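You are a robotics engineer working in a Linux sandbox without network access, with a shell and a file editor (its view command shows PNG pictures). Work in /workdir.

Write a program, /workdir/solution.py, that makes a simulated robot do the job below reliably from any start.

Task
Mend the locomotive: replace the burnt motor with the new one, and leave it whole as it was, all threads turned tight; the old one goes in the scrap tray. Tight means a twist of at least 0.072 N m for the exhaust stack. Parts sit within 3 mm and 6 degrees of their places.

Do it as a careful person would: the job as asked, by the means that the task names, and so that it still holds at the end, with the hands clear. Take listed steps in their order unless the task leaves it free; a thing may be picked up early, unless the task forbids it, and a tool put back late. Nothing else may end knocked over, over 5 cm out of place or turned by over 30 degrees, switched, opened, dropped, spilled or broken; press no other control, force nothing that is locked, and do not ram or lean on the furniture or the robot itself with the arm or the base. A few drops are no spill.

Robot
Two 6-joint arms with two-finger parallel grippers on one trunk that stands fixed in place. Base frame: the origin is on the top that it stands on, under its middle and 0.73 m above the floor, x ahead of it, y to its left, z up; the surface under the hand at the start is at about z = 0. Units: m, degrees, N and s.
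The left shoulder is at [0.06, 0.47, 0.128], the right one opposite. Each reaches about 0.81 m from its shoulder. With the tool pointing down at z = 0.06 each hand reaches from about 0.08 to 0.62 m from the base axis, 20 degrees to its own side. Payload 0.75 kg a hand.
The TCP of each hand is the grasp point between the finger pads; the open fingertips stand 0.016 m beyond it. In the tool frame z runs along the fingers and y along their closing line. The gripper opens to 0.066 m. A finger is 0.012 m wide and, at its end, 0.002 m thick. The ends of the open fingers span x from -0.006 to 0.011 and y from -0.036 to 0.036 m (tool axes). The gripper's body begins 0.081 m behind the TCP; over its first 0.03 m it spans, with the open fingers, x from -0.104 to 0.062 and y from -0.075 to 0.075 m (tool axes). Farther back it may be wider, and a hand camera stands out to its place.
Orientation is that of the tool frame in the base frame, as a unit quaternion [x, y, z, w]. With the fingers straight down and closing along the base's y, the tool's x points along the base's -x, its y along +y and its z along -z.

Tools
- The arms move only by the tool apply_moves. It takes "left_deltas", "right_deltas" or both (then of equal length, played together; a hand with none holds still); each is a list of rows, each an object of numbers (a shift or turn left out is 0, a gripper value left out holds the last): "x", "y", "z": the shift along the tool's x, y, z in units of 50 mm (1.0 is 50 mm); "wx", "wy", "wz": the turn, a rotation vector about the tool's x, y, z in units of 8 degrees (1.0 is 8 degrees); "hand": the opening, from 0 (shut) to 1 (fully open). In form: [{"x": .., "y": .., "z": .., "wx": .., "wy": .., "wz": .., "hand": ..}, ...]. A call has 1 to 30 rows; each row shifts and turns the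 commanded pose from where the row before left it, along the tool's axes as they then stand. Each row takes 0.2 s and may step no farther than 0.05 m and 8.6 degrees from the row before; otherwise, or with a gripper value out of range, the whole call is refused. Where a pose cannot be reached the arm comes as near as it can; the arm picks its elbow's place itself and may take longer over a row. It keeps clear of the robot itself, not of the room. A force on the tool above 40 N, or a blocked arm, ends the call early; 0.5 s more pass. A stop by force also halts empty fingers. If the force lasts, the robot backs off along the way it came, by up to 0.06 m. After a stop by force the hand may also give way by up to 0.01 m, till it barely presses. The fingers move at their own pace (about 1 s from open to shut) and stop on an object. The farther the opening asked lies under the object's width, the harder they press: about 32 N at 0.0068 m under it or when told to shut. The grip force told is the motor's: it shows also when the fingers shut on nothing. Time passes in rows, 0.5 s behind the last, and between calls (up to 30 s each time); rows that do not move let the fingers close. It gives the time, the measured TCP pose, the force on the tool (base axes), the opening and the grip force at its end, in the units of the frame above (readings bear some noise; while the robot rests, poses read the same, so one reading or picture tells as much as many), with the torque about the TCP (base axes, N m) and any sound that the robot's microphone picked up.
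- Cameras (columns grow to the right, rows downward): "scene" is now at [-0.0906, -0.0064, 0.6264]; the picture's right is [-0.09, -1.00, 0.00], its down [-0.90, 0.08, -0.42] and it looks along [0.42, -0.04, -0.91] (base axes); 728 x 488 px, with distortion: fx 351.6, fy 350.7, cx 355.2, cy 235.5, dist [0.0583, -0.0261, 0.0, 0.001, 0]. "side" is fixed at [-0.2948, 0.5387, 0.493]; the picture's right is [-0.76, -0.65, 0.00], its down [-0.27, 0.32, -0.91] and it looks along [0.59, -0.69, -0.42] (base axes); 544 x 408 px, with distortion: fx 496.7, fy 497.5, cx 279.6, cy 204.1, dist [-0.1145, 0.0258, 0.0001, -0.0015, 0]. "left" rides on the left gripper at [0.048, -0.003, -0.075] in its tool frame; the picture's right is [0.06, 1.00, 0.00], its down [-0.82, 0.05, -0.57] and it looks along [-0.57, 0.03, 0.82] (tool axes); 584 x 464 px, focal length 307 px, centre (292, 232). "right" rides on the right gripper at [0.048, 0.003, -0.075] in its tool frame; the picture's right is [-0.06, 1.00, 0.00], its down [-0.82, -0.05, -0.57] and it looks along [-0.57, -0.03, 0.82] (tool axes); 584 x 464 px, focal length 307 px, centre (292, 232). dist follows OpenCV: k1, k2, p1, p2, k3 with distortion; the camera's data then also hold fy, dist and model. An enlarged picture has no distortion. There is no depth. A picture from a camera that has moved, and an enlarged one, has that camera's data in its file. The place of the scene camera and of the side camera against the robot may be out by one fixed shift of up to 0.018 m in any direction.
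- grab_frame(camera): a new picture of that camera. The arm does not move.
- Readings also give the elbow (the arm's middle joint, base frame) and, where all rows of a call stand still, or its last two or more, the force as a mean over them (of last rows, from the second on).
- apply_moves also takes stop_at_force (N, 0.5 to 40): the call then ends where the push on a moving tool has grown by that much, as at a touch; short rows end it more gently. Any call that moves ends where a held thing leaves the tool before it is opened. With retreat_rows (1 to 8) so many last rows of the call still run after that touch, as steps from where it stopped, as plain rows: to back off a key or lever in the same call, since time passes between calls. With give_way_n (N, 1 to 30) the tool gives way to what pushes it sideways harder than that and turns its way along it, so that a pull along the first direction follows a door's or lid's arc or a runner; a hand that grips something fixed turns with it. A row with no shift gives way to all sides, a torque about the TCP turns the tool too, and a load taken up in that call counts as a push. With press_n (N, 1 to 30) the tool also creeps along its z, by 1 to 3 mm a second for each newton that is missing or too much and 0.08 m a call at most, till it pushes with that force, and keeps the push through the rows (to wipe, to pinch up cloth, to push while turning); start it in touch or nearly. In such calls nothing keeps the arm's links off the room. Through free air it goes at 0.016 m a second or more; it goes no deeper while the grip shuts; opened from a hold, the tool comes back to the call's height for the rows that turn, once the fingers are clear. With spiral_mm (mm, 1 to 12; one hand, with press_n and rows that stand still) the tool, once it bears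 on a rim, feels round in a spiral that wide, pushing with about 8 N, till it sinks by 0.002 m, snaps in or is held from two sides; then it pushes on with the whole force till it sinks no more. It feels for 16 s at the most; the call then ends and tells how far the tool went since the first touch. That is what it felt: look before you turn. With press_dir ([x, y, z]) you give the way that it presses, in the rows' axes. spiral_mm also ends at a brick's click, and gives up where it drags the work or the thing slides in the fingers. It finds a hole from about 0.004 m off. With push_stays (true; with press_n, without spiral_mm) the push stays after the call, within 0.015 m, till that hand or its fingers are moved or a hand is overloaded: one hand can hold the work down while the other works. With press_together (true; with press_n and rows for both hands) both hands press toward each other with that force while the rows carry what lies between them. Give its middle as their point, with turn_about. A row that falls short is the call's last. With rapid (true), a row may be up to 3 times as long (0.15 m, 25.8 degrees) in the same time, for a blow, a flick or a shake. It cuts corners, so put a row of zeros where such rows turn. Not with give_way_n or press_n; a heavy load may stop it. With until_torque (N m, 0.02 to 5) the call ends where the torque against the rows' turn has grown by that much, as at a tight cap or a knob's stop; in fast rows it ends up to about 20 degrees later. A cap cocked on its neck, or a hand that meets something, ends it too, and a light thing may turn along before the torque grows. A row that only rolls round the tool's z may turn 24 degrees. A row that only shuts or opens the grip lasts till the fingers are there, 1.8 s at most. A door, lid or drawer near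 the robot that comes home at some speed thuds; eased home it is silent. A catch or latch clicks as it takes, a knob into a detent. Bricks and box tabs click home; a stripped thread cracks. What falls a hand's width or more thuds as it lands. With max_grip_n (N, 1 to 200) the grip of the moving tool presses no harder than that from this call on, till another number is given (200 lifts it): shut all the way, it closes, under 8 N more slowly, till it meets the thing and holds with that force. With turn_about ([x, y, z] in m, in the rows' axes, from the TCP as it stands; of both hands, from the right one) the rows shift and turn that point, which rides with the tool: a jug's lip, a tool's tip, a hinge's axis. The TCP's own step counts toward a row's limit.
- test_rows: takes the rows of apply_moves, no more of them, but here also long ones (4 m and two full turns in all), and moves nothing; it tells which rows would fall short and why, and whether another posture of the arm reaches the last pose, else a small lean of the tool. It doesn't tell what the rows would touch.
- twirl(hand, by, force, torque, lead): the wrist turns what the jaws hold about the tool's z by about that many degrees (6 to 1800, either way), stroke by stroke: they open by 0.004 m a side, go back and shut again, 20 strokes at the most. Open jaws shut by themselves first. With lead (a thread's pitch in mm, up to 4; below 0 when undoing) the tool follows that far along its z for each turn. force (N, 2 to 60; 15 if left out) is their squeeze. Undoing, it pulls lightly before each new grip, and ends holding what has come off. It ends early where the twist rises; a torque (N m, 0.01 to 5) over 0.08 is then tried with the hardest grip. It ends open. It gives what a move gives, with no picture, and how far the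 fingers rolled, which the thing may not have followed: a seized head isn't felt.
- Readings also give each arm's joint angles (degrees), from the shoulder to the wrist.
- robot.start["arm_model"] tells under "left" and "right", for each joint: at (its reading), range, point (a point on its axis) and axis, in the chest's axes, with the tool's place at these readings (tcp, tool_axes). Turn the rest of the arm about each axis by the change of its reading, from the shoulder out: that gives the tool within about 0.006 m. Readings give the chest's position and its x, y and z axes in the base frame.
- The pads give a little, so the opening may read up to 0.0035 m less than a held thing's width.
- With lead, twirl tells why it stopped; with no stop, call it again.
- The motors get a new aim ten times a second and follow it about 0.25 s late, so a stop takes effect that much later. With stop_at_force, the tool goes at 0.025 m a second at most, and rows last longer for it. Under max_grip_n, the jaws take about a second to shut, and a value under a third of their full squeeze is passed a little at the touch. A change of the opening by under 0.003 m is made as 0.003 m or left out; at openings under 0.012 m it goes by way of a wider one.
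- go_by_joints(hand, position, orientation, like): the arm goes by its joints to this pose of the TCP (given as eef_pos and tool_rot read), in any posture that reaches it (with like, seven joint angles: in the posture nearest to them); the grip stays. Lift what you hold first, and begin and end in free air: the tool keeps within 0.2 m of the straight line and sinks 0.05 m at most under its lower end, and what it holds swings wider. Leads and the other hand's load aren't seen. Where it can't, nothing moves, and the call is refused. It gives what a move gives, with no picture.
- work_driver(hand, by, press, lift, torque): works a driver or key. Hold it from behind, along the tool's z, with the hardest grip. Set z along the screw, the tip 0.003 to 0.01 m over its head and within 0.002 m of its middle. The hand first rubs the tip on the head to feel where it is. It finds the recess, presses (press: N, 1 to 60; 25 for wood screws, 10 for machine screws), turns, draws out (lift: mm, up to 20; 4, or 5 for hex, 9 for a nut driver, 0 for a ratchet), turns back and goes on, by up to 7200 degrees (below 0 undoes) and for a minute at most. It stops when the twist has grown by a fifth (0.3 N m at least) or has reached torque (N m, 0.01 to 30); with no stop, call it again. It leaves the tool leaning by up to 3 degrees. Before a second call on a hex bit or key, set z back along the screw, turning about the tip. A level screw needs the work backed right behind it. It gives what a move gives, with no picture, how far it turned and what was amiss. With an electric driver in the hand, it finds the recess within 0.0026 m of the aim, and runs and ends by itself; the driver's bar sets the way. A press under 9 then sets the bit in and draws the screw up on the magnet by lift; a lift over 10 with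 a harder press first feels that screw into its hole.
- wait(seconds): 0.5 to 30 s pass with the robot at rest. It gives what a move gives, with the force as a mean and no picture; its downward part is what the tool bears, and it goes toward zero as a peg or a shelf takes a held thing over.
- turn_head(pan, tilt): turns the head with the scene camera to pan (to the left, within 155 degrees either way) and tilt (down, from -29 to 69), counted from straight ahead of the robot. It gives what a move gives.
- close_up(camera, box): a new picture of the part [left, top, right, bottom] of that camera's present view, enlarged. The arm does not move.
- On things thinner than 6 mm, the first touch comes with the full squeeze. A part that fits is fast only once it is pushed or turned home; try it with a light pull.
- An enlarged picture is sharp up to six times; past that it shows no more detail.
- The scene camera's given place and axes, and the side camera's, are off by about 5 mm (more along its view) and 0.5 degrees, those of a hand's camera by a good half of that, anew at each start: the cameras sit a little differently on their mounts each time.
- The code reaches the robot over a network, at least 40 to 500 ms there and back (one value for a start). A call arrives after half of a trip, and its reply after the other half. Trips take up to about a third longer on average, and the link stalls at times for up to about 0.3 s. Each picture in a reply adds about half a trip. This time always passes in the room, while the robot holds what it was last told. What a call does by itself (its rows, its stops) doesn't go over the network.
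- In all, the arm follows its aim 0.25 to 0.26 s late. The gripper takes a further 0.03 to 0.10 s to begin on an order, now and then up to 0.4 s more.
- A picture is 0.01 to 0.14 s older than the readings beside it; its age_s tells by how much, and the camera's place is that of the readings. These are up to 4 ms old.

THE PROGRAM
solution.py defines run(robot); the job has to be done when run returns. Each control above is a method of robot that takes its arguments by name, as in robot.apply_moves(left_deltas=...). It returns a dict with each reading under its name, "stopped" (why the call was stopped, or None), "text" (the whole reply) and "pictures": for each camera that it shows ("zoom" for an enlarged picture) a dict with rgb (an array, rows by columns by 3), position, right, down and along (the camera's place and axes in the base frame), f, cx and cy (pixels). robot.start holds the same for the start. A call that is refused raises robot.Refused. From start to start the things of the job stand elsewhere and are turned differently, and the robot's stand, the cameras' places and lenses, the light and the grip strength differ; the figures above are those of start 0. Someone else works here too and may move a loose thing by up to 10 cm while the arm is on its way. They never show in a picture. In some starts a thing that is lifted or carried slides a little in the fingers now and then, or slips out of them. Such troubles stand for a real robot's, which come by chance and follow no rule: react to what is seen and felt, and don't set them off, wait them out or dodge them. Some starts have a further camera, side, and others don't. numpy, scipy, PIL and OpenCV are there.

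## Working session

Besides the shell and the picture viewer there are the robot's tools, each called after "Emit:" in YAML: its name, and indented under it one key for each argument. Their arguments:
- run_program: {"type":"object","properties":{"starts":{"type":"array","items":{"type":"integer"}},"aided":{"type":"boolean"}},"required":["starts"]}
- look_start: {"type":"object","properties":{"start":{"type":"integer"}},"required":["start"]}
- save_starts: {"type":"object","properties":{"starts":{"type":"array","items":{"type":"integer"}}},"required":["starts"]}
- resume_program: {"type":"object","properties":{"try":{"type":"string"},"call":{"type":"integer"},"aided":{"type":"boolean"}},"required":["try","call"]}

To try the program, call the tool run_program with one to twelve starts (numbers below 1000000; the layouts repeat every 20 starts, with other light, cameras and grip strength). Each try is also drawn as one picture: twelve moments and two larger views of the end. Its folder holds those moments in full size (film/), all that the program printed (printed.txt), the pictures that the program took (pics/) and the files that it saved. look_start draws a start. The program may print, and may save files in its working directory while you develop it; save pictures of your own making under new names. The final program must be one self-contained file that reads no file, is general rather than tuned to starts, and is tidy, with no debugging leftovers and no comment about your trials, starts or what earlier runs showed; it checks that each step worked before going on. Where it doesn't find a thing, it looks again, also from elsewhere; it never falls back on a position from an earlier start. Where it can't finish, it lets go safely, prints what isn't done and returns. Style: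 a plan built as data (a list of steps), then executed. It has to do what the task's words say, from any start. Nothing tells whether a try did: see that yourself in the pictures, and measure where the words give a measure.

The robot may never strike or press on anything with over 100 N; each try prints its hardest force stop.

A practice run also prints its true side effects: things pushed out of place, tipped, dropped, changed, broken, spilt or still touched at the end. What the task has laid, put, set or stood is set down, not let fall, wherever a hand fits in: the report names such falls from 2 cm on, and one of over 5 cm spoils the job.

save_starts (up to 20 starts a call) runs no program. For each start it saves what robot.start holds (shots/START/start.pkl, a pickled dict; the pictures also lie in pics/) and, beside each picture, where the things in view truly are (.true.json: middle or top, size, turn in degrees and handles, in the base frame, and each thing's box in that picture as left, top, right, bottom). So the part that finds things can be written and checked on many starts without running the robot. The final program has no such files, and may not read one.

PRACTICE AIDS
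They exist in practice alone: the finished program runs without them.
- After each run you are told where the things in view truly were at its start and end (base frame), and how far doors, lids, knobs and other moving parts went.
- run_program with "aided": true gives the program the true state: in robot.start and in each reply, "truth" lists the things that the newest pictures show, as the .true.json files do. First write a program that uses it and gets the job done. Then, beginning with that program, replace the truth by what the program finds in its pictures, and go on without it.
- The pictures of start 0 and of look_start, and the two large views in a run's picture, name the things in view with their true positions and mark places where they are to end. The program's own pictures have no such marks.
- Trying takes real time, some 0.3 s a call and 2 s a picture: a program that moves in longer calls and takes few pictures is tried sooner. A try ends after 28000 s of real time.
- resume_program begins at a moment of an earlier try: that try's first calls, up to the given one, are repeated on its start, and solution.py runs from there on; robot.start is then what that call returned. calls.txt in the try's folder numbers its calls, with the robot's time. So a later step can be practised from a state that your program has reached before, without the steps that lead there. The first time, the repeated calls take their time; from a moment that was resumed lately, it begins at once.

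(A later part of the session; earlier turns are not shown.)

```bash
cd /workdir; sed -n 225,320p src/g_job.py; cat dev/mk.sh dev/hooks.py dev/drop.py dev/inj.py dev/r.py
```

```text
        for pan in (None, 0, 25, -25):
            if pan is not None:
                self.link.call("turn_head", pan=pan, tilt=60)
            view = View(self.link.picture("scene"))
            for name, colour, height in ((LOCO, "yellow", 0.07), (TRAY, "red", 0.01), (REST, "blue", 0.006)):
                for place in [p for p in view.patches(colour, height) if 0 < p[0] < 0.65 and abs(p[1]) < 0.55][:3]:
                    if name not in self.bench.at:
                        self.note(name, self.screen(view, name).sweep(self.bench.shape(name), place, 0.04))
            if all(name in self.bench.at for name in (LOCO, TRAY, REST)):
                break
        else:
            raise Trouble("the locomotive, the tray and the motor's rest were not all found")
        view.screens = self.bench.screens(margin=8 * MM)
        self.bench.paper = view.paper_foot()
        for name in (TRAY, REST):
            T = self.bench.at[name]
            if abs(wrap(heading(T) - self.nearer_arm(T).bearing(T))) < 90:
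                self.bench.at[name] = T @ HALF_TURN
        self.bench.at[NEW_MOTOR] = shifted(self.bench.at[REST], z=6 * MM)
        self.search(NEW_MOTOR)

    def calibrate(self):
        """Learns how the arm's readings are out, from looks at one thing with the wrist turned this way and that."""
        arm = self.arm
        marks = (LOCO, REST, TRAY) if arm is self.arms[0] else (REST, LOCO, TRAY)
        name = min(marks, key=lambda name: max(arm.span(self.bench.at[name]), REACH[1]))
        unsure = spread(0.5, 0.5, 0.25, 0.2) if name == LOCO else spread(0.6, 0.8, 0.5, 0.2)
        arm.find_camera()
        mount, sightings, expected = arm.mount, [], self.bench.at[name]
        self.find(name)
        for roll, back, side, rise in ((0, 0, 0, 0.02), (-70, 0, 0.03, 0), (0, 0.06, 0, 0), (70, 0, -0.03, 0),
                                       (-70, 0.03, -0.03, 0.02), (70, 0.03, 0.03, 0.02), (0, 0.04, 0.04, 0.04)):
            T = self.bench.at[name]
            T = pose(T[:3, 3] * [1, 1, 0], spin("z", arm.bearing(T))) @ pose([-back, side, VANTAGE[name][1] + rise])
            T = T @ pose(turn=spin("z", roll)) @ pose([-0.02, 0, 0], pointing_down(0))
            if not self.roomy(T):
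                continue
            self.travel(T)
            if not self.sight(name, WILD):
                sightings = []
                self.find(name)
                continue
            sightings.append((arm.q, inv(arm.tool @ arm.mount) @ self.bench.at[name]))
            stand, misfit = arm.calibrate(sightings, mount, unsure)
            self.bench.move(name, stand)
            if len(sightings) >= 4 and misfit < 0.3 * len(sightings):
                arm.calibrated = True
                if gap(expected, stand)[0] < 0.035:
                    self.bench.move(name, pose(expected[:3, 3] * [1, 1, 0], stand[:3, :3]))
                    self.bench.shift((stand - expected)[:3, 3] * [1, 1, 0])
                return
        arm.bias, arm.mount = 0 * arm.bias, mount
        raise Trouble(f"the {arm.side} arm could not be set true")

    # Handling parts

    def gripping(self):
        return self.arm.width > self.width - 5 * MM

    def check_hold(self, view=None):
        """Makes sure that the part is still in the fingers; given a view, sees how it sits in them."""
        name = self.held
        if name and not self.gripping():
            raise Trouble(f"the {name} slipped out of the fingers")
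        if name and view:
            fit = self.screen(view, name).verify(SHAPES[name], self.arm.tool @ self.in_hand,
                                                 in_axes(self.in_hand, IN_FINGERS), in_axes(self.in_hand, SLID))
            if convincing(fit):
                self.in_hand = inv(self.arm.tool) @ fit.pose
            elif fit.length > 0.6:
                self.bench.astray.add(name)
                raise Trouble(f"the {name} does not show in the fingers")

    def well_held(self):
        part = PARTS[self.held]
        return (abs(untwist(self.in_hand @ part.grip.pose)) < part.leeway).all()

    def hold(self, name, grip):
        """Notes that the fingers have the part; they square it across their closing line."""
        seen = untwist(inv(grip.pose) @ inv(self.bench.where(name)) @ self.arm.tool)
        self.held, self.in_hand, self.width = name, inv(grip.pose @ twist(seen * [1, 0, 1, 0, 1, 0])), grip.width
        self.bench.take(name)

    def over_seat(self):
        """How far the held part is over its seat, at its higher end."""
        corners = SHAPES[self.held].corners
        return (carry(inv(self.bench.seat(self.held)) @ self.arm.tool @ self.in_hand, corners) - corners)[:, 2].max()

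    def choose(self, name, rather):
        """The best way to take a part: the arm (that one, if it can), the part's pose and the grip, if any."""
        T, owner = self.bench.where(name), self.bench.owner(name)
        fine = self.bench.things(2.5 * MM, owner)
        obstacles = np.vstack([fine[norm(fine - T[:3, 3], axis=1) < 0.09], self.bench.obstacles(but=owner)])
        obstacles, least = obstacles[obstacles[:, 2] > 0.012], np.inf
        best = self.arm if self.arm.span(T) < REACH[1] else self.nearer_arm(T), T, None
        for cost, lie, grip in ways_to_take(name, T):
#!/bin/bash
cd /workdir; cat src/*.py dev/hooks.py "$@" > solution.py; python3 -m py_compile solution.py


# ---- development hooks
import pickle, os, time, traceback, copy
np.set_printoptions(precision=2, suppress=True, linewidth=170)
DEV = dict(calls=0, n=0, pics=0, t0=time.time())
def pr(T): return np.round(np.r_[T[:3,3]*1000,Rotation.from_matrix(T[:3,:3]).as_euler('xyz',degrees=True)],1)
_print=print
def log(*a):
    if DEV.get('stdout'): _print(*a)
    else:
        with open('log.txt','a') as f: _print(f"[{DEV['calls']}]",*a,file=f)
_call=Link.call
def watch(things):
    for t in things:
        if 'centre' in t:
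            was=DEV.setdefault('seen',{}).get(t['name']); DEV['seen'][t['name']]=t
            if was and t['name'] in('diesel locomotive','scrap tray','motor rest','locomotive leaflet') and (norm(np.subtract(was['centre'],t['centre']))>0.003 or abs(wrap(was['yaw']-t['yaw']))>2): log('MOVED',t['name'],was['centre'],was['yaw'],'->',t['centre'],t['yaw'],t['tilt'])
def _call2(self,name,**k):
    DEV['calls']+=1
    r=_call(self,name,**k)
    if name in('grab_frame','close_up'): DEV['pics']+=1
    if r.get('truth'): DEV['truth']=r['truth']; watch(r['truth'])
    if r.get('stopped'): log('STOPPED',name,r['stopped'])
    job=DEV.get('job')
    if job and 'left_eef_pos' in r:
        a=job.arm; sd=a.side; rows=k.get(sd+'_deltas',[])
        with open('trace.txt','a') as f: _print(DEV['calls'],name[:5],len(rows),sd[0],r['time_s'],(np.array(r[sd+'_eef_pos'])*1000).round(1),'F',r[sd+'_ft_force'],'T',r[sd+'_torque'],'w',r[sd+'_gripper_width'],r[sd+'_grip_force'],'q',np.array(r[sd+'_joint angles'])[JOINTS],'aim',np.degrees(a.aim).round(1),job.held or '',tstr(job.held) if job.held else '',file=f)
    extra=[l for l in r['text'].split('\n') if not l.startswith(('left_','right_','time_s','chest','head pan','left joints','right joints','taken','mean force')) and 'times; it has' not in l and l.strip()]
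    if extra: log('TEXT',name,extra)
    return r
Link.call=_call2
def truth(name):
    for t in DEV.get('truth',[]):
        if t['name'].endswith(name) and 'centre' in t: return t
def tstr(name):
    t=truth(name)
    return '' if t is None else f"T{np.round(np.array(t['centre'])*1000).astype(int)}y{t['yaw']:.0f}t{t['tilt']}"
def overlay(v,items,z=1.5):
    im=cv2.resize(v.rgb[:,:,::-1],None,fx=z,fy=z,interpolation=cv2.INTER_CUBIC)
    for k,(m,T) in enumerate(items):
        P,_=v.outline(m,T,2.0); uv=(v.project(carry(T,P))+0.5)*z-0.5
        col=[(255,0,255),(255,255,0),(0,255,0),(0,0,255)][k%4]
        for a in np.round(uv).astype(int): im[a[1],a[0]]=col
    return im
def dump(v,name,**k):
    pickle.dump(dict(jpg=cv2.imencode('.jpg',v.rgb,[1,98,cv2.IMWRITE_JPEG_SAMPLING_FACTOR,cv2.IMWRITE_JPEG_SAMPLING_FACTOR_444])[1],f=v.f,centre=v.centre,camera=v.camera,screens2=[((s.solids,s.lines),T,m) for s,T,m in v.screens],**k),open(name+'.pkl','wb'))
def mkshape(d):
    s=Shape.__new__(Shape); s.__dict__.update(d); return s
def undump(f):
    d=pickle.load(open(f,'rb')); rgb=d['rgb'] if 'rgb' in d else cv2.imdecode(d['jpg'],1)
    v=View(dict(rgb=rgb,f=d['f'],cx=d['centre'][0]+0.5,cy=d['centre'][1]+0.5),d['camera'])
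    v.screens=[(mkshape(s),T,m) for s,T,m in d['screens']] if 'screens' in d else [(Shape(*s),T,m) for s,T,m in d['screens2']]; v.d=d
    return v
def sname(shape):
    return next((k for k,s in SHAPES.items() if s is shape),LOCO if shape.solids else 'fingers')
def logged(kind):
    f0=getattr(View,kind)
    def f(self,shape,guess,unsure,*a,**k):
        q=DEV.get('quiet'); DEV['quiet']=True; t=time.process_time()
        try: r=f0(self,shape,guess,unsure,*a,**k)
        finally: DEV['quiet']=q
        if not q:
            DEV['n']+=1; name=f"L{DEV['n']:03d}"; d=pr(inv(guess)@r.pose) if kind=='locate' else pr(r.pose); nm=sname(shape)
            log(f"   {name} {kind[0]} {nm.split()[-1][:7]} s={r.score:.2f} c={r.colour:.2f} v={r.length:.1f} {'' if convincing(r) else 'BAD '}d={d} {tstr(nm)}")
            dump(self,name,shape=(shape.solids,shape.lines),guess=guess,unsure=unsure,fit=tuple(r),name_=nm,truth=DEV.get('truth'))
        return r
    setattr(View,kind,f)
logged('locate'); logged('sweep')
def show(a,tag=''):
    log(tag,'t',a.link.reading['time_s'],pr(a.tool@pose(turn=np.diag([-1.,1,-1]))),'F',a['ft_force'],'Tq',a['torque'],'w',a.width,a['grip_force'],'q6',a['joint angles'][6])
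def around(cls,name,after=None,before=None):
    f0=getattr(cls,name)
    def f(self,*a,**k):
        n=DEV['calls']
        if before: before(self,*a,**k)
        r=f0(self,*a,**k)
        if after: after(self,r,DEV['calls']-n,*a,**k)
        return r
    setattr(cls,name,f)
around(Arm,'settle',lambda s,r,n,T,*a:log('   settle',n,pr(inv(T)@s.tool)))
around(Arm,'shut',lambda s,r,n,*a:log('   shut',s.width,s['grip_force']))
around(Arm,'calibrate',lambda s,r,n,*a:log('   calib',round(r[1],2),pr(r[0]),np.degrees(s.bias).round(1),pr(s.mount)))
_bear=Arm.bear_down
def _bear2(self,*a,**k):
    r=_bear(self,*a,**k)
    DEV.setdefault('trace',[]).append(f"{self.tool[2,3]*1000:.1f}/{r[1]:.0f}")
    return r
Arm.bear_down=_bear2
for _n in ('lower','press'):
    around(Arm,_n,lambda s,r,n,*a,_n=_n:log('   '+_n,r,' '.join(DEV.pop('trace',[]))))
_follow=Arm.follow
def _follow2(self,path,*a,**k):
    r=_follow(self,path,*a,**k)
    if DEV.get('fol'): log('      follow want',np.degrees(path[-1]-path[0]),'short',np.degrees(path[-1]-self.q),'lag',np.degrees(self.lag[:,:3]).ravel())
    return r
Arm.follow=_follow2
for _n in ('find','search','hunt','reach_for','lift','offer','confirm','release','recover','park'):
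    around(Job,_n,None,lambda s,*a,_n=_n,**k:log(' ',_n,s.arm.side,*[x for x in a if isinstance(x,str)]))
def dn(T): return (-T[2,:3]).round(2)
def after_choose(s,r,n,name,rather):
    arm,lie,grip=r
    if grip is None: return log('  choose',name,arm.side,'NO GRIP')
    log('  choose',name,arm.side,'w',round(grip.width*1000),'pt',(carry(grip.pose,PADS[:3,3])*1000).round(),'tool down',dn(lie@grip.pose),'part down',dn(lie),'rest',dn(best_rest(name,grip)[2]),'usual' if grip is PARTS[name].grip else '')
around(Job,'choose',after_choose)
_study=Job.study
def _study2(self,name,lead):
    DEV['quiet']=True; DEV['views']=[]; t=time.process_time()
    try: r=_study(self,name,lead)
    finally: DEV['quiet']=False
    DEV['st']=DEV.get('st',0)+1
    log(f"  H{DEV['st']:02d} study {name} lead",pr(lead)[:3],f'score {r[0]:.2f} mid',(carry(r[1],SHAPES[name].middle)*1000).round(),'down',dn(r[1]),tstr(name),f'{time.process_time()-t:.0f}s')
    for k,v in enumerate(DEV['views']): dump(v,f"H{DEV['st']:02d}_{k}",shape=(SHAPES[name].solids,SHAPES[name].lines),guess=lead,unsure=FAIR,fit=(r[1],r[0],0,0),name_=name,truth=DEV.get('truth'),bench=copy.deepcopy(vars(self.bench)))
    return r
Job.study=_study2
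_views=Job.views_of
def _views2(self,name,T,height,radius):
    for v in _views(self,name,T,height,radius):
        DEV.setdefault('views',[]).append(v)
        if radius>0.3:
            DEV['ov']=DEV.get('ov',0)+1; dump(v,f"O{DEV['ov']:02d}",shape=(SHAPES[name].solids,SHAPES[name].lines),guess=T,unsure=FAIR,fit=(T,0,0,0),name_=name,truth=DEV.get('truth'),bench=copy.deepcopy(vars(self.bench))); log(f"  O{DEV['ov']:02d}",tstr(name))
        yield v
Job.views_of=_views2
around(Job,'spots',lambda s,r,n,*a:log('  spots',*[pr(T)[:3].round() for T in r]))
around(Job,'free_spot',lambda s,r,n,*a:log('  spot',pr(r)))
def after_recover(s,r,n):
    if DEV.get('truth') is not None and not s.held and 0:
        s.link.picture('scene'); log('   TRUTH',*[f"{k.split()[-1]}{tstr(k)}" for k in list(PARTS)+[LOCO]])
around(Job,'recover',after_recover)
def save_state(job,k):
    arms=[{n:v for n,v in vars(a).items() if n!='link'} for a in job.arms]
    rest={n:v for n,v in vars(job).items() if n not in('link','arms','arm','bench')}
    pickle.dump(dict(calls=DEV['calls'],arms=arms,arm=job.arms.index(job.arm),bench=vars(job.bench),rest=rest,start={k:v for k,v in job.link.robot.start.items()} if k==0 else None),open(f'S{k}.pkl','wb'))
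def load_state(robot,folder,k,origin=None):
    st=pickle.load(open(f'/workdir/runs/{origin or folder}/S0.pkl','rb'))['start']; d=pickle.load(open(f'/workdir/runs/{folder}/S{k}.pkl','rb'))
    class R:
        start=st; Refused=robot.Refused
        def __getattr__(s,n): return getattr(robot,n)
    job=Job(R()); job.link.reading=robot.start; save_state(job,0)
    for a,v in zip(job.arms,d['arms']): vars(a).update(v)
    job.arm=job.arms[d['arm']]; vars(job.bench).update(d['bench']); vars(job).update(d['rest']); DEV['calls']=d['calls']
    job.arm.call('wait',seconds=0.5)
    return job
def print(*a,**k):
    if DEV.get('inrun'): log('PRINT',*a)
    _print(*a,**k)
around(Arm,'roll',lambda s,r,n,to,**k:log('   roll',round(to),r,'q6',s['joint angles'][6],'Tq',s['torque'][2],'Fz',s['ft_force'][2],(s.tool[:3,3]*1000).round(1),tstr(STACK)))
around(Job,'over_seat',lambda s,r,n:log('   over_seat',round(r*1000,1),pr(inv(s.bench.seat(s.held))@s.arm.tool@s.in_hand)))
around(Job,'well_held',lambda s,r,n:r or log('   NOT well held',pr(s.in_hand@PARTS[s.held].grip.pose)))
def run(robot):
    DEV['inrun']=True
    first=DEV.get('resume',(0,0))[1]
    job=load_state(robot,*DEV['resume']) if first else Job(robot)
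    DEV['job']=job
    try:
        for k,entry in enumerate(PLAN):
            if k<first: continue
            save_state(job,k); log('=== STEP',k,entry[0],'sim',job.link.reading['time_s'],'real',round(time.time()-DEV['t0']),'pics',DEV['pics'])
            if not attempt(job,*entry):
                print('GAVE UP at',entry[0]); break
            if k==DEV.get('last'): save_state(job,k+1); break
        else: print('DONE')
    except Exception:
        log(traceback.format_exc()); print(traceback.format_exc()[-200:])
    log('END sim',job.link.reading['time_s'],'real',round(time.time()-DEV['t0']),'pics',DEV['pics'])

# ---- injected drops
RNG=np.random.default_rng()
_send=Arm.send
def _send2(self,rows,**o):
    job=DEV.get('job')
    if job and job.held and DEV.get('drop') is not None and self is job.arm:
        for k,r in enumerate(rows):
            DEV['drop']-=50*norm([r.get('x',0),r.get('y',0),r.get('z',0)])
            if DEV['drop']<=0:
                DEV['drop']=None; name=job.held
                rows=[dict(r) for r in rows[:k+3]]; rows[k]['hand']=1.0 if self.width>0.04 else float((self.width+0.025)/FULL_OPENING)
                _send(self,rows+[STILL]*2); _send(self,[{'hand':0.0},STILL]); self.aim=self.q
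                DEV['drops']=DEV.get('drops',0)+1
                log('INJECTED',name,pr(self.tool@job.in_hand),'w',self.width)
                return 'the held thing left the tool'
    return _send(self,rows,**o)
Arm.send=_send2
_attempt=attempt
DEV['when']=sorted(RNG.choice([2,3,4,5,6,7,8,9,10,11],2,replace=False))
def attempt(job,title,*a):
    k=[e[0] for e in PLAN].index(title)
    if k in DEV['when']: DEV['drop']=RNG.uniform(12,300); log('WILL DROP after',round(DEV['drop']))
    return _attempt(job,title,*a)
DEV['resume']=('027_start12',11)
```

```bash
cd /workdir; cat src/d_things.py; cat src/a_geom.py
```

```text
# --------------------------------------------------------------------------------- things

LOCO, TRAY, REST = "locomotive", "scrap tray", "motor rest"
STACK, BONNET, BATTERY, CLIP = "exhaust stack", "engine bonnet", "battery pack", "motor clip"
OLD_MOTOR, NEW_MOTOR = "burnt motor", "new motor"


def fingers(width):
    """What the fingers hide from the hand's camera, in the tool's frame."""
    blade = np.array([[10.3, 0, 16.2], [0, 0, 16.2], [10.3, 2, 16.2], [0, 2, 16.2], [16.2, 16, -15], [-12, 16, -15],
                      [-23.5, 6, -48], [-23.5, 30, -48], [16, 6, -20]])
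    carriage = np.array([[16.2, 8, -15], [16.2, 17, -15], [27, 4, -50], [27, 45, -50], [0, 4, -70], [0, 45, -70],
                         [-20, 6, -45], [29, 4, -62], [29, 45, -62]])
    apart = [0, width / 2 / MM, 0]
    return Shape(coloured(None, both_sides(blade + apart, carriage + apart)))


def finger_edges(width):
    line = np.array([[15.75, 15.95, -15], [10.05, 1.72, 16], [10.05, -0.13, 16], [0.05, -0.13, 16], [-20.55, 5.6, -40]])
    return Shape([], both_sides(line + [0, width / 2 / MM, 0]))


def chassis():
    roof = [(40 * u, 111 - 7 * u * u) for u in np.linspace(-1, 1, 9)] + [(40, 102), (-40, 102)]
    pillars = both_sides(box(-92, -87, 32, 37, 76.5, 102), box(-45, -40, 32, 37, 76.5, 102))
    cab, inside = [box(-92, -40, -37, 37, 38, 76.5)] + pillars, box(-91, -41, -36, 36, 76, 76.7)
    guides = both_ends(bevelled(10.5, 14.5, 18, 22.5, 38, 46.1, 1.5))
    cradle = (both_sides(bevelled(-22, 22, 14.5, 18, 38, 46.1, 1.2), *guides)
              + both_ends(bevelled(20, 23.3, -15.6, 15.6, 38, 44.4, 1.2)))
    blocks = both_sides(*both_ends(bevelled(48, 58.5, 15, 24.5, 38, 45, 2.5)))
    post = [lathe(68, (5, 38), (5, 80)), lathe(68, (2.9, 80), (2.9, 95.5), (1.9, 98))]
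    return Shape(coloured("grey", [box(-95, 95, -38, 38, 33.5, 38)] + post)
                 + coloured("yellow", cab) + coloured(None, [inside])
                 + coloured("pale", [prism(-95, -39, roof), box(48, 55, -9, 9, 38, 54)])
                 + coloured("red", both_ends(box(95, 99, -38, 38, 12, 38)))
                 + coloured("black", both_ends(box(99, 108, -9, 9, 20, 31)))
                 + coloured("dark", cradle, [22, 0, 0]) + coloured("dark", blocks, [26, 0, 0]))


def motor(can, cap):
    flank = np.linspace(-1, 1, 7) * np.arcsin(11 / 14)
    body = [(side * 14 * np.cos(a), 11 + 14 * np.sin(a)) for side in (1, -1) for a in flank]
    worm = [(4.6 * np.cos(a), 11 + 4.6 * np.sin(a)) for a in np.arange(16) * np.pi / 8]
    return Shape([(can, prism(-20, 14, body)), (cap, prism(14, 20, body))]
                 + coloured("brass", [prism(-40, -23.6, worm)] + both_sides(box(20, 25.4, 3.5, 6.5, 10, 12))))


def clip():
    sides = both_sides(bevelled(-27.8, 27.8, 16.5, 20.1, 26, 30.5, 1.2), box(-10, 10, 18.5, 22.4, 0, 23))
    ends = both_ends(bevelled(26.5, 30.1, -20.1, 20.1, 26, 30.5, 1.2))
    return Shape(coloured("pale", [box(-30.1, 30.1, -22.5, 22.5, 23, 26)] + sides + ends))


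def bonnet():
    hole = lathe(42, (4.3, 54.1))
    rim = np.array([[59, 25, -0.1], [59, -25, -0.1], [-59, -25, -0.1], [-59, 25, -0.1]])
    grille = np.array([[62.1, 20, 7], [62.1, -20, 7], [62.1, -20, 47], [62.1, 20, 47]])
    louvres = [np.array([[x - 10, 28.5, z], [x + 10, 28.5, z]]) for x in (-36, 0, 36) for z in (25.7, 41.9)]
    return Shape([("yellow", box(-62, 62, -28, 28, 0, 54))],
                 [np.vstack([ring, ring[:1]]) for ring in (hole, rim, grille)] + both_sides(*louvres))


SHAPES = {
    LOCO: chassis(),
    TRAY: Shape(coloured("red", [box(-62.5, 62.5, -47.2, 47.2, 0, 4)] + both_sides(box(-65, 65, 47.2, 49.7, 0, 26))
                         + both_ends(box(62.5, 65, -49.7, 49.7, 0, 26)))),
    REST: Shape(coloured("blue", [box(-55, 55, -35, 35, 0, 6)] + both_sides(box(-30, 30, 17, 23, 6, 10)))),
    STACK: Shape(coloured("black", [lathe(0, (9.7, 0), (9.7, 19), (5, 22.3)), lathe(0, (5, 22.3), (5, 36))])),
    BONNET: bonnet(),
    BATTERY: Shape([("green", np.vstack([box(-26, 26, -16, 16, 2, 14), box(-24, 24, -14, 14, 0, 16)]))],
                   both_sides(*[np.array([[-24, y, 16.1], [24, y, 16.1]]) for y in (5.0, 5.6)])),
    CLIP: clip(),
    OLD_MOTOR: motor("black", "black"),
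    NEW_MOTOR: motor("pale", "blue"),
}


Grip = namedtuple("Grip", "pose width")
Part = namedtuple("Part", "seat grip squeeze entry proud leeway")


def locomotive_part(seat, grip, width, squeeze, entry, proud, leeway=(6, 5, 6, 6)):
    """Where a part sits in the locomotive, how it is held, how far over its seat it meets its guides,
    how far over it it may stand once it is in them, and how far it may be out of place in the fingers."""
    return Part(pose(np.array(seat) * MM), Grip(pose(np.array(grip) * MM, pointing_down(180)), width * MM),
                squeeze, entry * MM, proud * MM, spread(*leeway))


PARTS = {
    STACK: locomotive_part(seat=(68, 0, 92), grip=(0, 0, 21), width=19.4, squeeze=30, entry=6, proud=4.4,
                           leeway=(1.8, 5, 2.5, 90)),
    BONNET: locomotive_part(seat=(26, 0, 38), grip=(-2, 0, 44), width=56, squeeze=22, entry=9, proud=3.5),
    BATTERY: locomotive_part(seat=(22, 0, 64), grip=(-3, 0, 22), width=32, squeeze=20, entry=4.5, proud=2.2),
    CLIP: locomotive_part(seat=(22, 0, 38), grip=(-3, 0, 32), width=45, squeeze=32, entry=8, proud=3.5),
    OLD_MOTOR: locomotive_part(seat=(22, 0, 38), grip=(-3, 0, 26.2), width=28, squeeze=22, entry=6.4, proud=4.1),
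    NEW_MOTOR: locomotive_part(seat=(22, 0, 38), grip=(-3, 0, 25.5), width=28, squeeze=22, entry=6.4, proud=4.1),
}
BUILD = (NEW_MOTOR, CLIP, BATTERY, BONNET, STACK)
ALIKE_AT_BOTH_ENDS = (TRAY, REST, BATTERY, CLIP)
THREAD_LENGTH = 5 * MM

# How a part is dealt with once it has fallen. spot: its most telling colour and the radius of that.
# rests: the sides that it can lie on, the best first, each group with how far off it may be let go.
# pinches: the line that the fingers close along, the width there, how doubtful that hold is, and
# points between the pads. twins: the turns that leave the part as it was.
Loose = namedtuple("Loose", "spot rests pinches twins", defaults=[[np.eye(3)]])
X, Y, Z = np.eye(3)


def lattice(xs, ys, zs):
    return list(product(xs, ys, zs))


def loose_motor(spot):
    can = lattice((-13, 0, 13), [0], [11])
    rim = lattice([0], (-12.5, 12.5), [11]) + lattice([0], (-8, 0, 8), (1.8, 20.2))
    pinches = [(spin("x", roll) @ Y, 28, 0, can) for roll in (0, 20, -20, 40, -40)]
    pinches += [(Z, 22, 0, can), (X, 40, 1.5, rim)]
    rolled = [spin("x", roll) @ -Z for roll in (53, -53, 127, -127)]
    return Loose(spot, [(24, -Z, Z), (8, *rolled), (8, Y, -Y)], pinches, [np.eye(3), spin("x", 180)])


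LOOSE = {
    STACK: Loose(("sooty", 9 * MM), [(12, -Z), (44, X, -X)],
                 [(Y, 19.4, 0, [(0, 0, 6), (0, 0, 13)]), (Y, 10, 1, [(0, 0, 31)]), (Z, 36, 1, [(0, 0, 18)])],
                 [spin("z", turn) for turn in range(0, 360, 15)]),
    BONNET: Loose(("yellow", 28 * MM), [(20, -Z), (8, X, -X), (20, Y, -Y), (20, Z)],
                  [(Y, 56, 0, lattice((-52, -26, 0, 26, 52), [0], (12, 42))),
                   (Z, 54, 0.3, lattice((-52, -26, 0, 26, 52), (-20, 20), [27]))]),
    BATTERY: Loose(("green", 14 * MM), [(40, -Z), (8, X, -X, Y, -Y), (40, Z)],
                   [(Y, 32, 0, lattice((-19, 0, 19), [0], (6, 10))), (X, 52, 0, lattice([0], (-10, 0, 10), (6, 10))),
                    (Z, 16, 0, lattice((-18, 0, 18), (-8, 8), [8]))]),
    CLIP: Loose(("white", 16 * MM), [(12, -Z), (36, spin("y", 49) @ -Z, spin("y", -49) @ -Z), (8, Y, -Y), (40, Z)],
                [(Y, 45, 0, [(0, 0, 9), (0, 0, 18)]), (Y, 45, 1.5, lattice((-22, 22), [0], [24.5])),
                 (X, 60, 0.8, lattice([0], (-15, 0, 15), [25])), (X, 20, 0.6, lattice([0], (-20.4, 20.4), [8]))]),
    OLD_MOTOR: loose_motor(("sooty", 13 * MM)),
    NEW_MOTOR: loose_motor(("blue", 5 * MM)),
}


@cache
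def locomotive(fitted):
    """The locomotive with those of its parts that can show."""
    showing = [name for name in fitted if name in (BONNET, STACK) or BONNET not in fitted]
    return joined([(SHAPES[LOCO], np.eye(4))] + [(SHAPES[name], PARTS[name].seat) for name in showing])


POLE = lathe(0, (50, 15), *[(30, z) for z in range(40, 450, 40)], sides=16) * MM


# ---------------------------------------------------------------------------------- grips

FULL_OPENING = 0.066
FINGERTIPS, PADS = pose([0, 0, 0.016]), pose([0.005, 0, 0.012])
HALF_TURN = pose(turn=spin("z", 180))
MOST_TILT, MOST_SLANT = 62, 36


def opening_for(width):
    return min(width + 12 * MM, FULL_OPENING)


def hand_boxes(opening):
    """The room that the fingers, their rail and the cameras' boom take, in the tool's frame."""
    half = opening / 2 / MM
    return [box(-12, 17, -half - 16, half + 16, -15, 16) * MM, box(-24, 30, -half - 32, half + 32, -48, -15) * MM,
            box(-40, 40, -77, 77, -250, -60) * MM, box(-104, 62, -28, 28, -250, -75) * MM]


@cache
def hand(opening):
    return Shape(fingers(opening).solids + coloured(None, [corners / MM for corners in hand_boxes(opening)[2:]]))


def tightness(room):
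    """What it costs to work with so little room; light things and the soft arm give a little."""
    return np.inf if room < -4 * MM else 0.7 * max(0, 3 - room / MM) + 5 * max(0, -room / MM)


def strain(T, width, floor=0.0):
    """What it costs to have the hand lean as it does at T, so near the floor."""
    tilt = 180 - lean(T)
    if tilt > MOST_TILT or abs(T[2, 1]) > np.sin(np.radians(MOST_SLANT)):
        return np.inf
    return (tilt / 64) ** 2 + tightness((hand(opening_for(width)).corners @ T[2, :3]).min() + T[2, 3] - floor)


def way_out(T, corners):
    """The shift, along the fingers' faces and as steeply up as they allow, that takes them clear of a part."""
    way = unit(Z - T[:3, 1] * T[2, 1])
    return way * max(0.033, ((corners - (T @ FINGERTIPS)[:3, 3]) @ way).max() + 2 * MM)


def best_rest(name, grip):
    """How the hand best lays down a part held so: the cost, its pose as it is let go, and as it comes to rest."""
    shape, rests, hanging = SHAPES[name], LOOSE[name].rests, grip.pose[:3, 2]
    ways = [(3 * len(rests), hanging, hanging)]
    for rank, (slack, *sides) in enumerate(rests):
        for side in [side for side in sides if side @ hanging > np.cos(np.radians(MOST_TILT + slack))]:
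            axis = unit(np.cross(side, hanging))
            for short in range(0, slack + 1, 4):
                down = Rotation.from_rotvec(axis * np.radians(short)).apply(side)
                ways.append((3 * rank + short / slack + strain(shape.laid(down) @ grip.pose, grip.width), down, side))
    cost, down, side = min(ways, key=first)
    return cost, shape.laid(down), shape.laid(side, shape.laid(down)[:3, :3])


@cache
def grips(name):
    """(cost, grip) of the ways to hold a part: the usual one, and pinches by how near to upright they can bring it."""
    shape, usual = SHAPES[name], PARTS[name].grip
    found = [(-4, usual), (-3, Grip(HALF_TURN @ usual.pose, usual.width))]
    for line, width, doubt, points in LOOSE[name].pinches:
        for point, sign, angle in product(np.array(points) * MM, (1, -1), range(0, 360, 8)):
            grip = Grip(pose(point, swing(Y, sign * line).as_matrix() @ spin("y", angle)) @ inv(PADS), width * MM)
            if hand(grip.width + 3 * MM).distance(carry(inv(grip.pose), shape.skin(3 * MM))) > 0.4 * MM:
                found.append((best_rest(name, grip)[0] + doubt + 6 * norm(point - shape.middle), grip))
    return found


def ways_to_take(name, T):
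    """(cost, pose of the part, grip) for the grips that suit a part as it lies at T, the best first."""
    shape, ways = SHAPES[name], []
    low = lowest(T, [shape.corners])
    for twin in LOOSE[name].twins:
        lie, change = T @ shape.turned(twin), 0.01 * norm(twin - np.eye(3))
        ways += [(cost + change + strain(lie @ grip.pose, grip.width, low * (low < 0.012)), lie, grip)
                 for cost, grip in grips(name)]
    return sorted((way for way in ways if way[0] < np.inf), key=first)


"""Mends the toy locomotive: strips it, swaps the motor and builds it up again.

Things are found by fitting wire models to the pictures. Lengths are in metres and angles in
degrees, except that the models are drawn in millimetres and joints are held in radians.
"""
from collections import namedtuple
from contextlib import suppress
from functools import cache
from itertools import product

import cv2
import numpy as np
from numpy.linalg import inv, norm
from scipy.ndimage import gaussian_filter, grey_opening, maximum_filter
from scipy.optimize import least_squares
from scipy.spatial import ConvexHull
from scipy.spatial.transform import Rotation

MM = 0.001


class Trouble(Exception):
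    """A step did not work."""


# ---------------------------------------------------------------------------------- poses

def pose(place=(0, 0, 0), turn=None):
    T = np.eye(4)
    T[:3, 3] = place
    if turn is not None:
        T[:3, :3] = turn
    return T


def spin(axes, degrees):
    return Rotation.from_euler(axes, degrees, degrees=True).as_matrix()


def swing(start, end):
    """The shortest turn that takes one direction to another."""
    return Rotation.align_vectors([end], [start])[0]


def pointing_down(yaw):
    """The tool's axes, fingers down, with its camera looking toward the heading yaw."""
    return spin("z", yaw) @ np.diag([-1.0, 1.0, -1.0])


def twist(v):
    return pose(v[:3], Rotation.from_rotvec(v[3:]).as_matrix())


def untwist(T):
    return np.r_[T[:3, 3], Rotation.from_matrix(T[:3, :3]).as_rotvec()]


def carry(T, points):
    return np.asarray(points, float) @ T[:3, :3].T + T[:3, 3]


def shifted(T, x=0.0, y=0.0, z=0.0):
    return pose([x, y, z]) @ T


def heading(T):
    return np.degrees(np.arctan2(T[1, 0], T[0, 0]))


def lean(T):
    return np.degrees(np.arccos(np.clip(T[2, 2], -1, 1)))


def level(T):
    return pose(T[:3, 3], spin("z", heading(T)))


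def wrap(degrees):
    return (degrees + 180) % 360 - 180


def gap(A, B):
    """The distance and the angle between two poses."""
    v = untwist(inv(A) @ B)
    return norm(v[:3]), np.degrees(norm(v[3:]))


def blend(A, B, t):
    turn = Rotation.from_matrix(A[:3, :3].T @ B[:3, :3]).as_rotvec()
    return pose(A[:3, 3] + t * (B[:3, 3] - A[:3, 3]), A[:3, :3] @ Rotation.from_rotvec(t * turn).as_matrix())


def spread(xy, z, tilt, yaw):
    """How unsure a pose is, from millimetres and degrees."""
    return np.r_[np.array([xy, xy, z]) * MM, np.radians([tilt, tilt, yaw])]


def in_axes(T, unsure):
    """The same spread, along and about the axes of a pose."""
    return np.sqrt(unsure.reshape(2, 3) ** 2 @ T[:3, :3] ** 2).ravel()


def first(pair):
    return pair[0]
```

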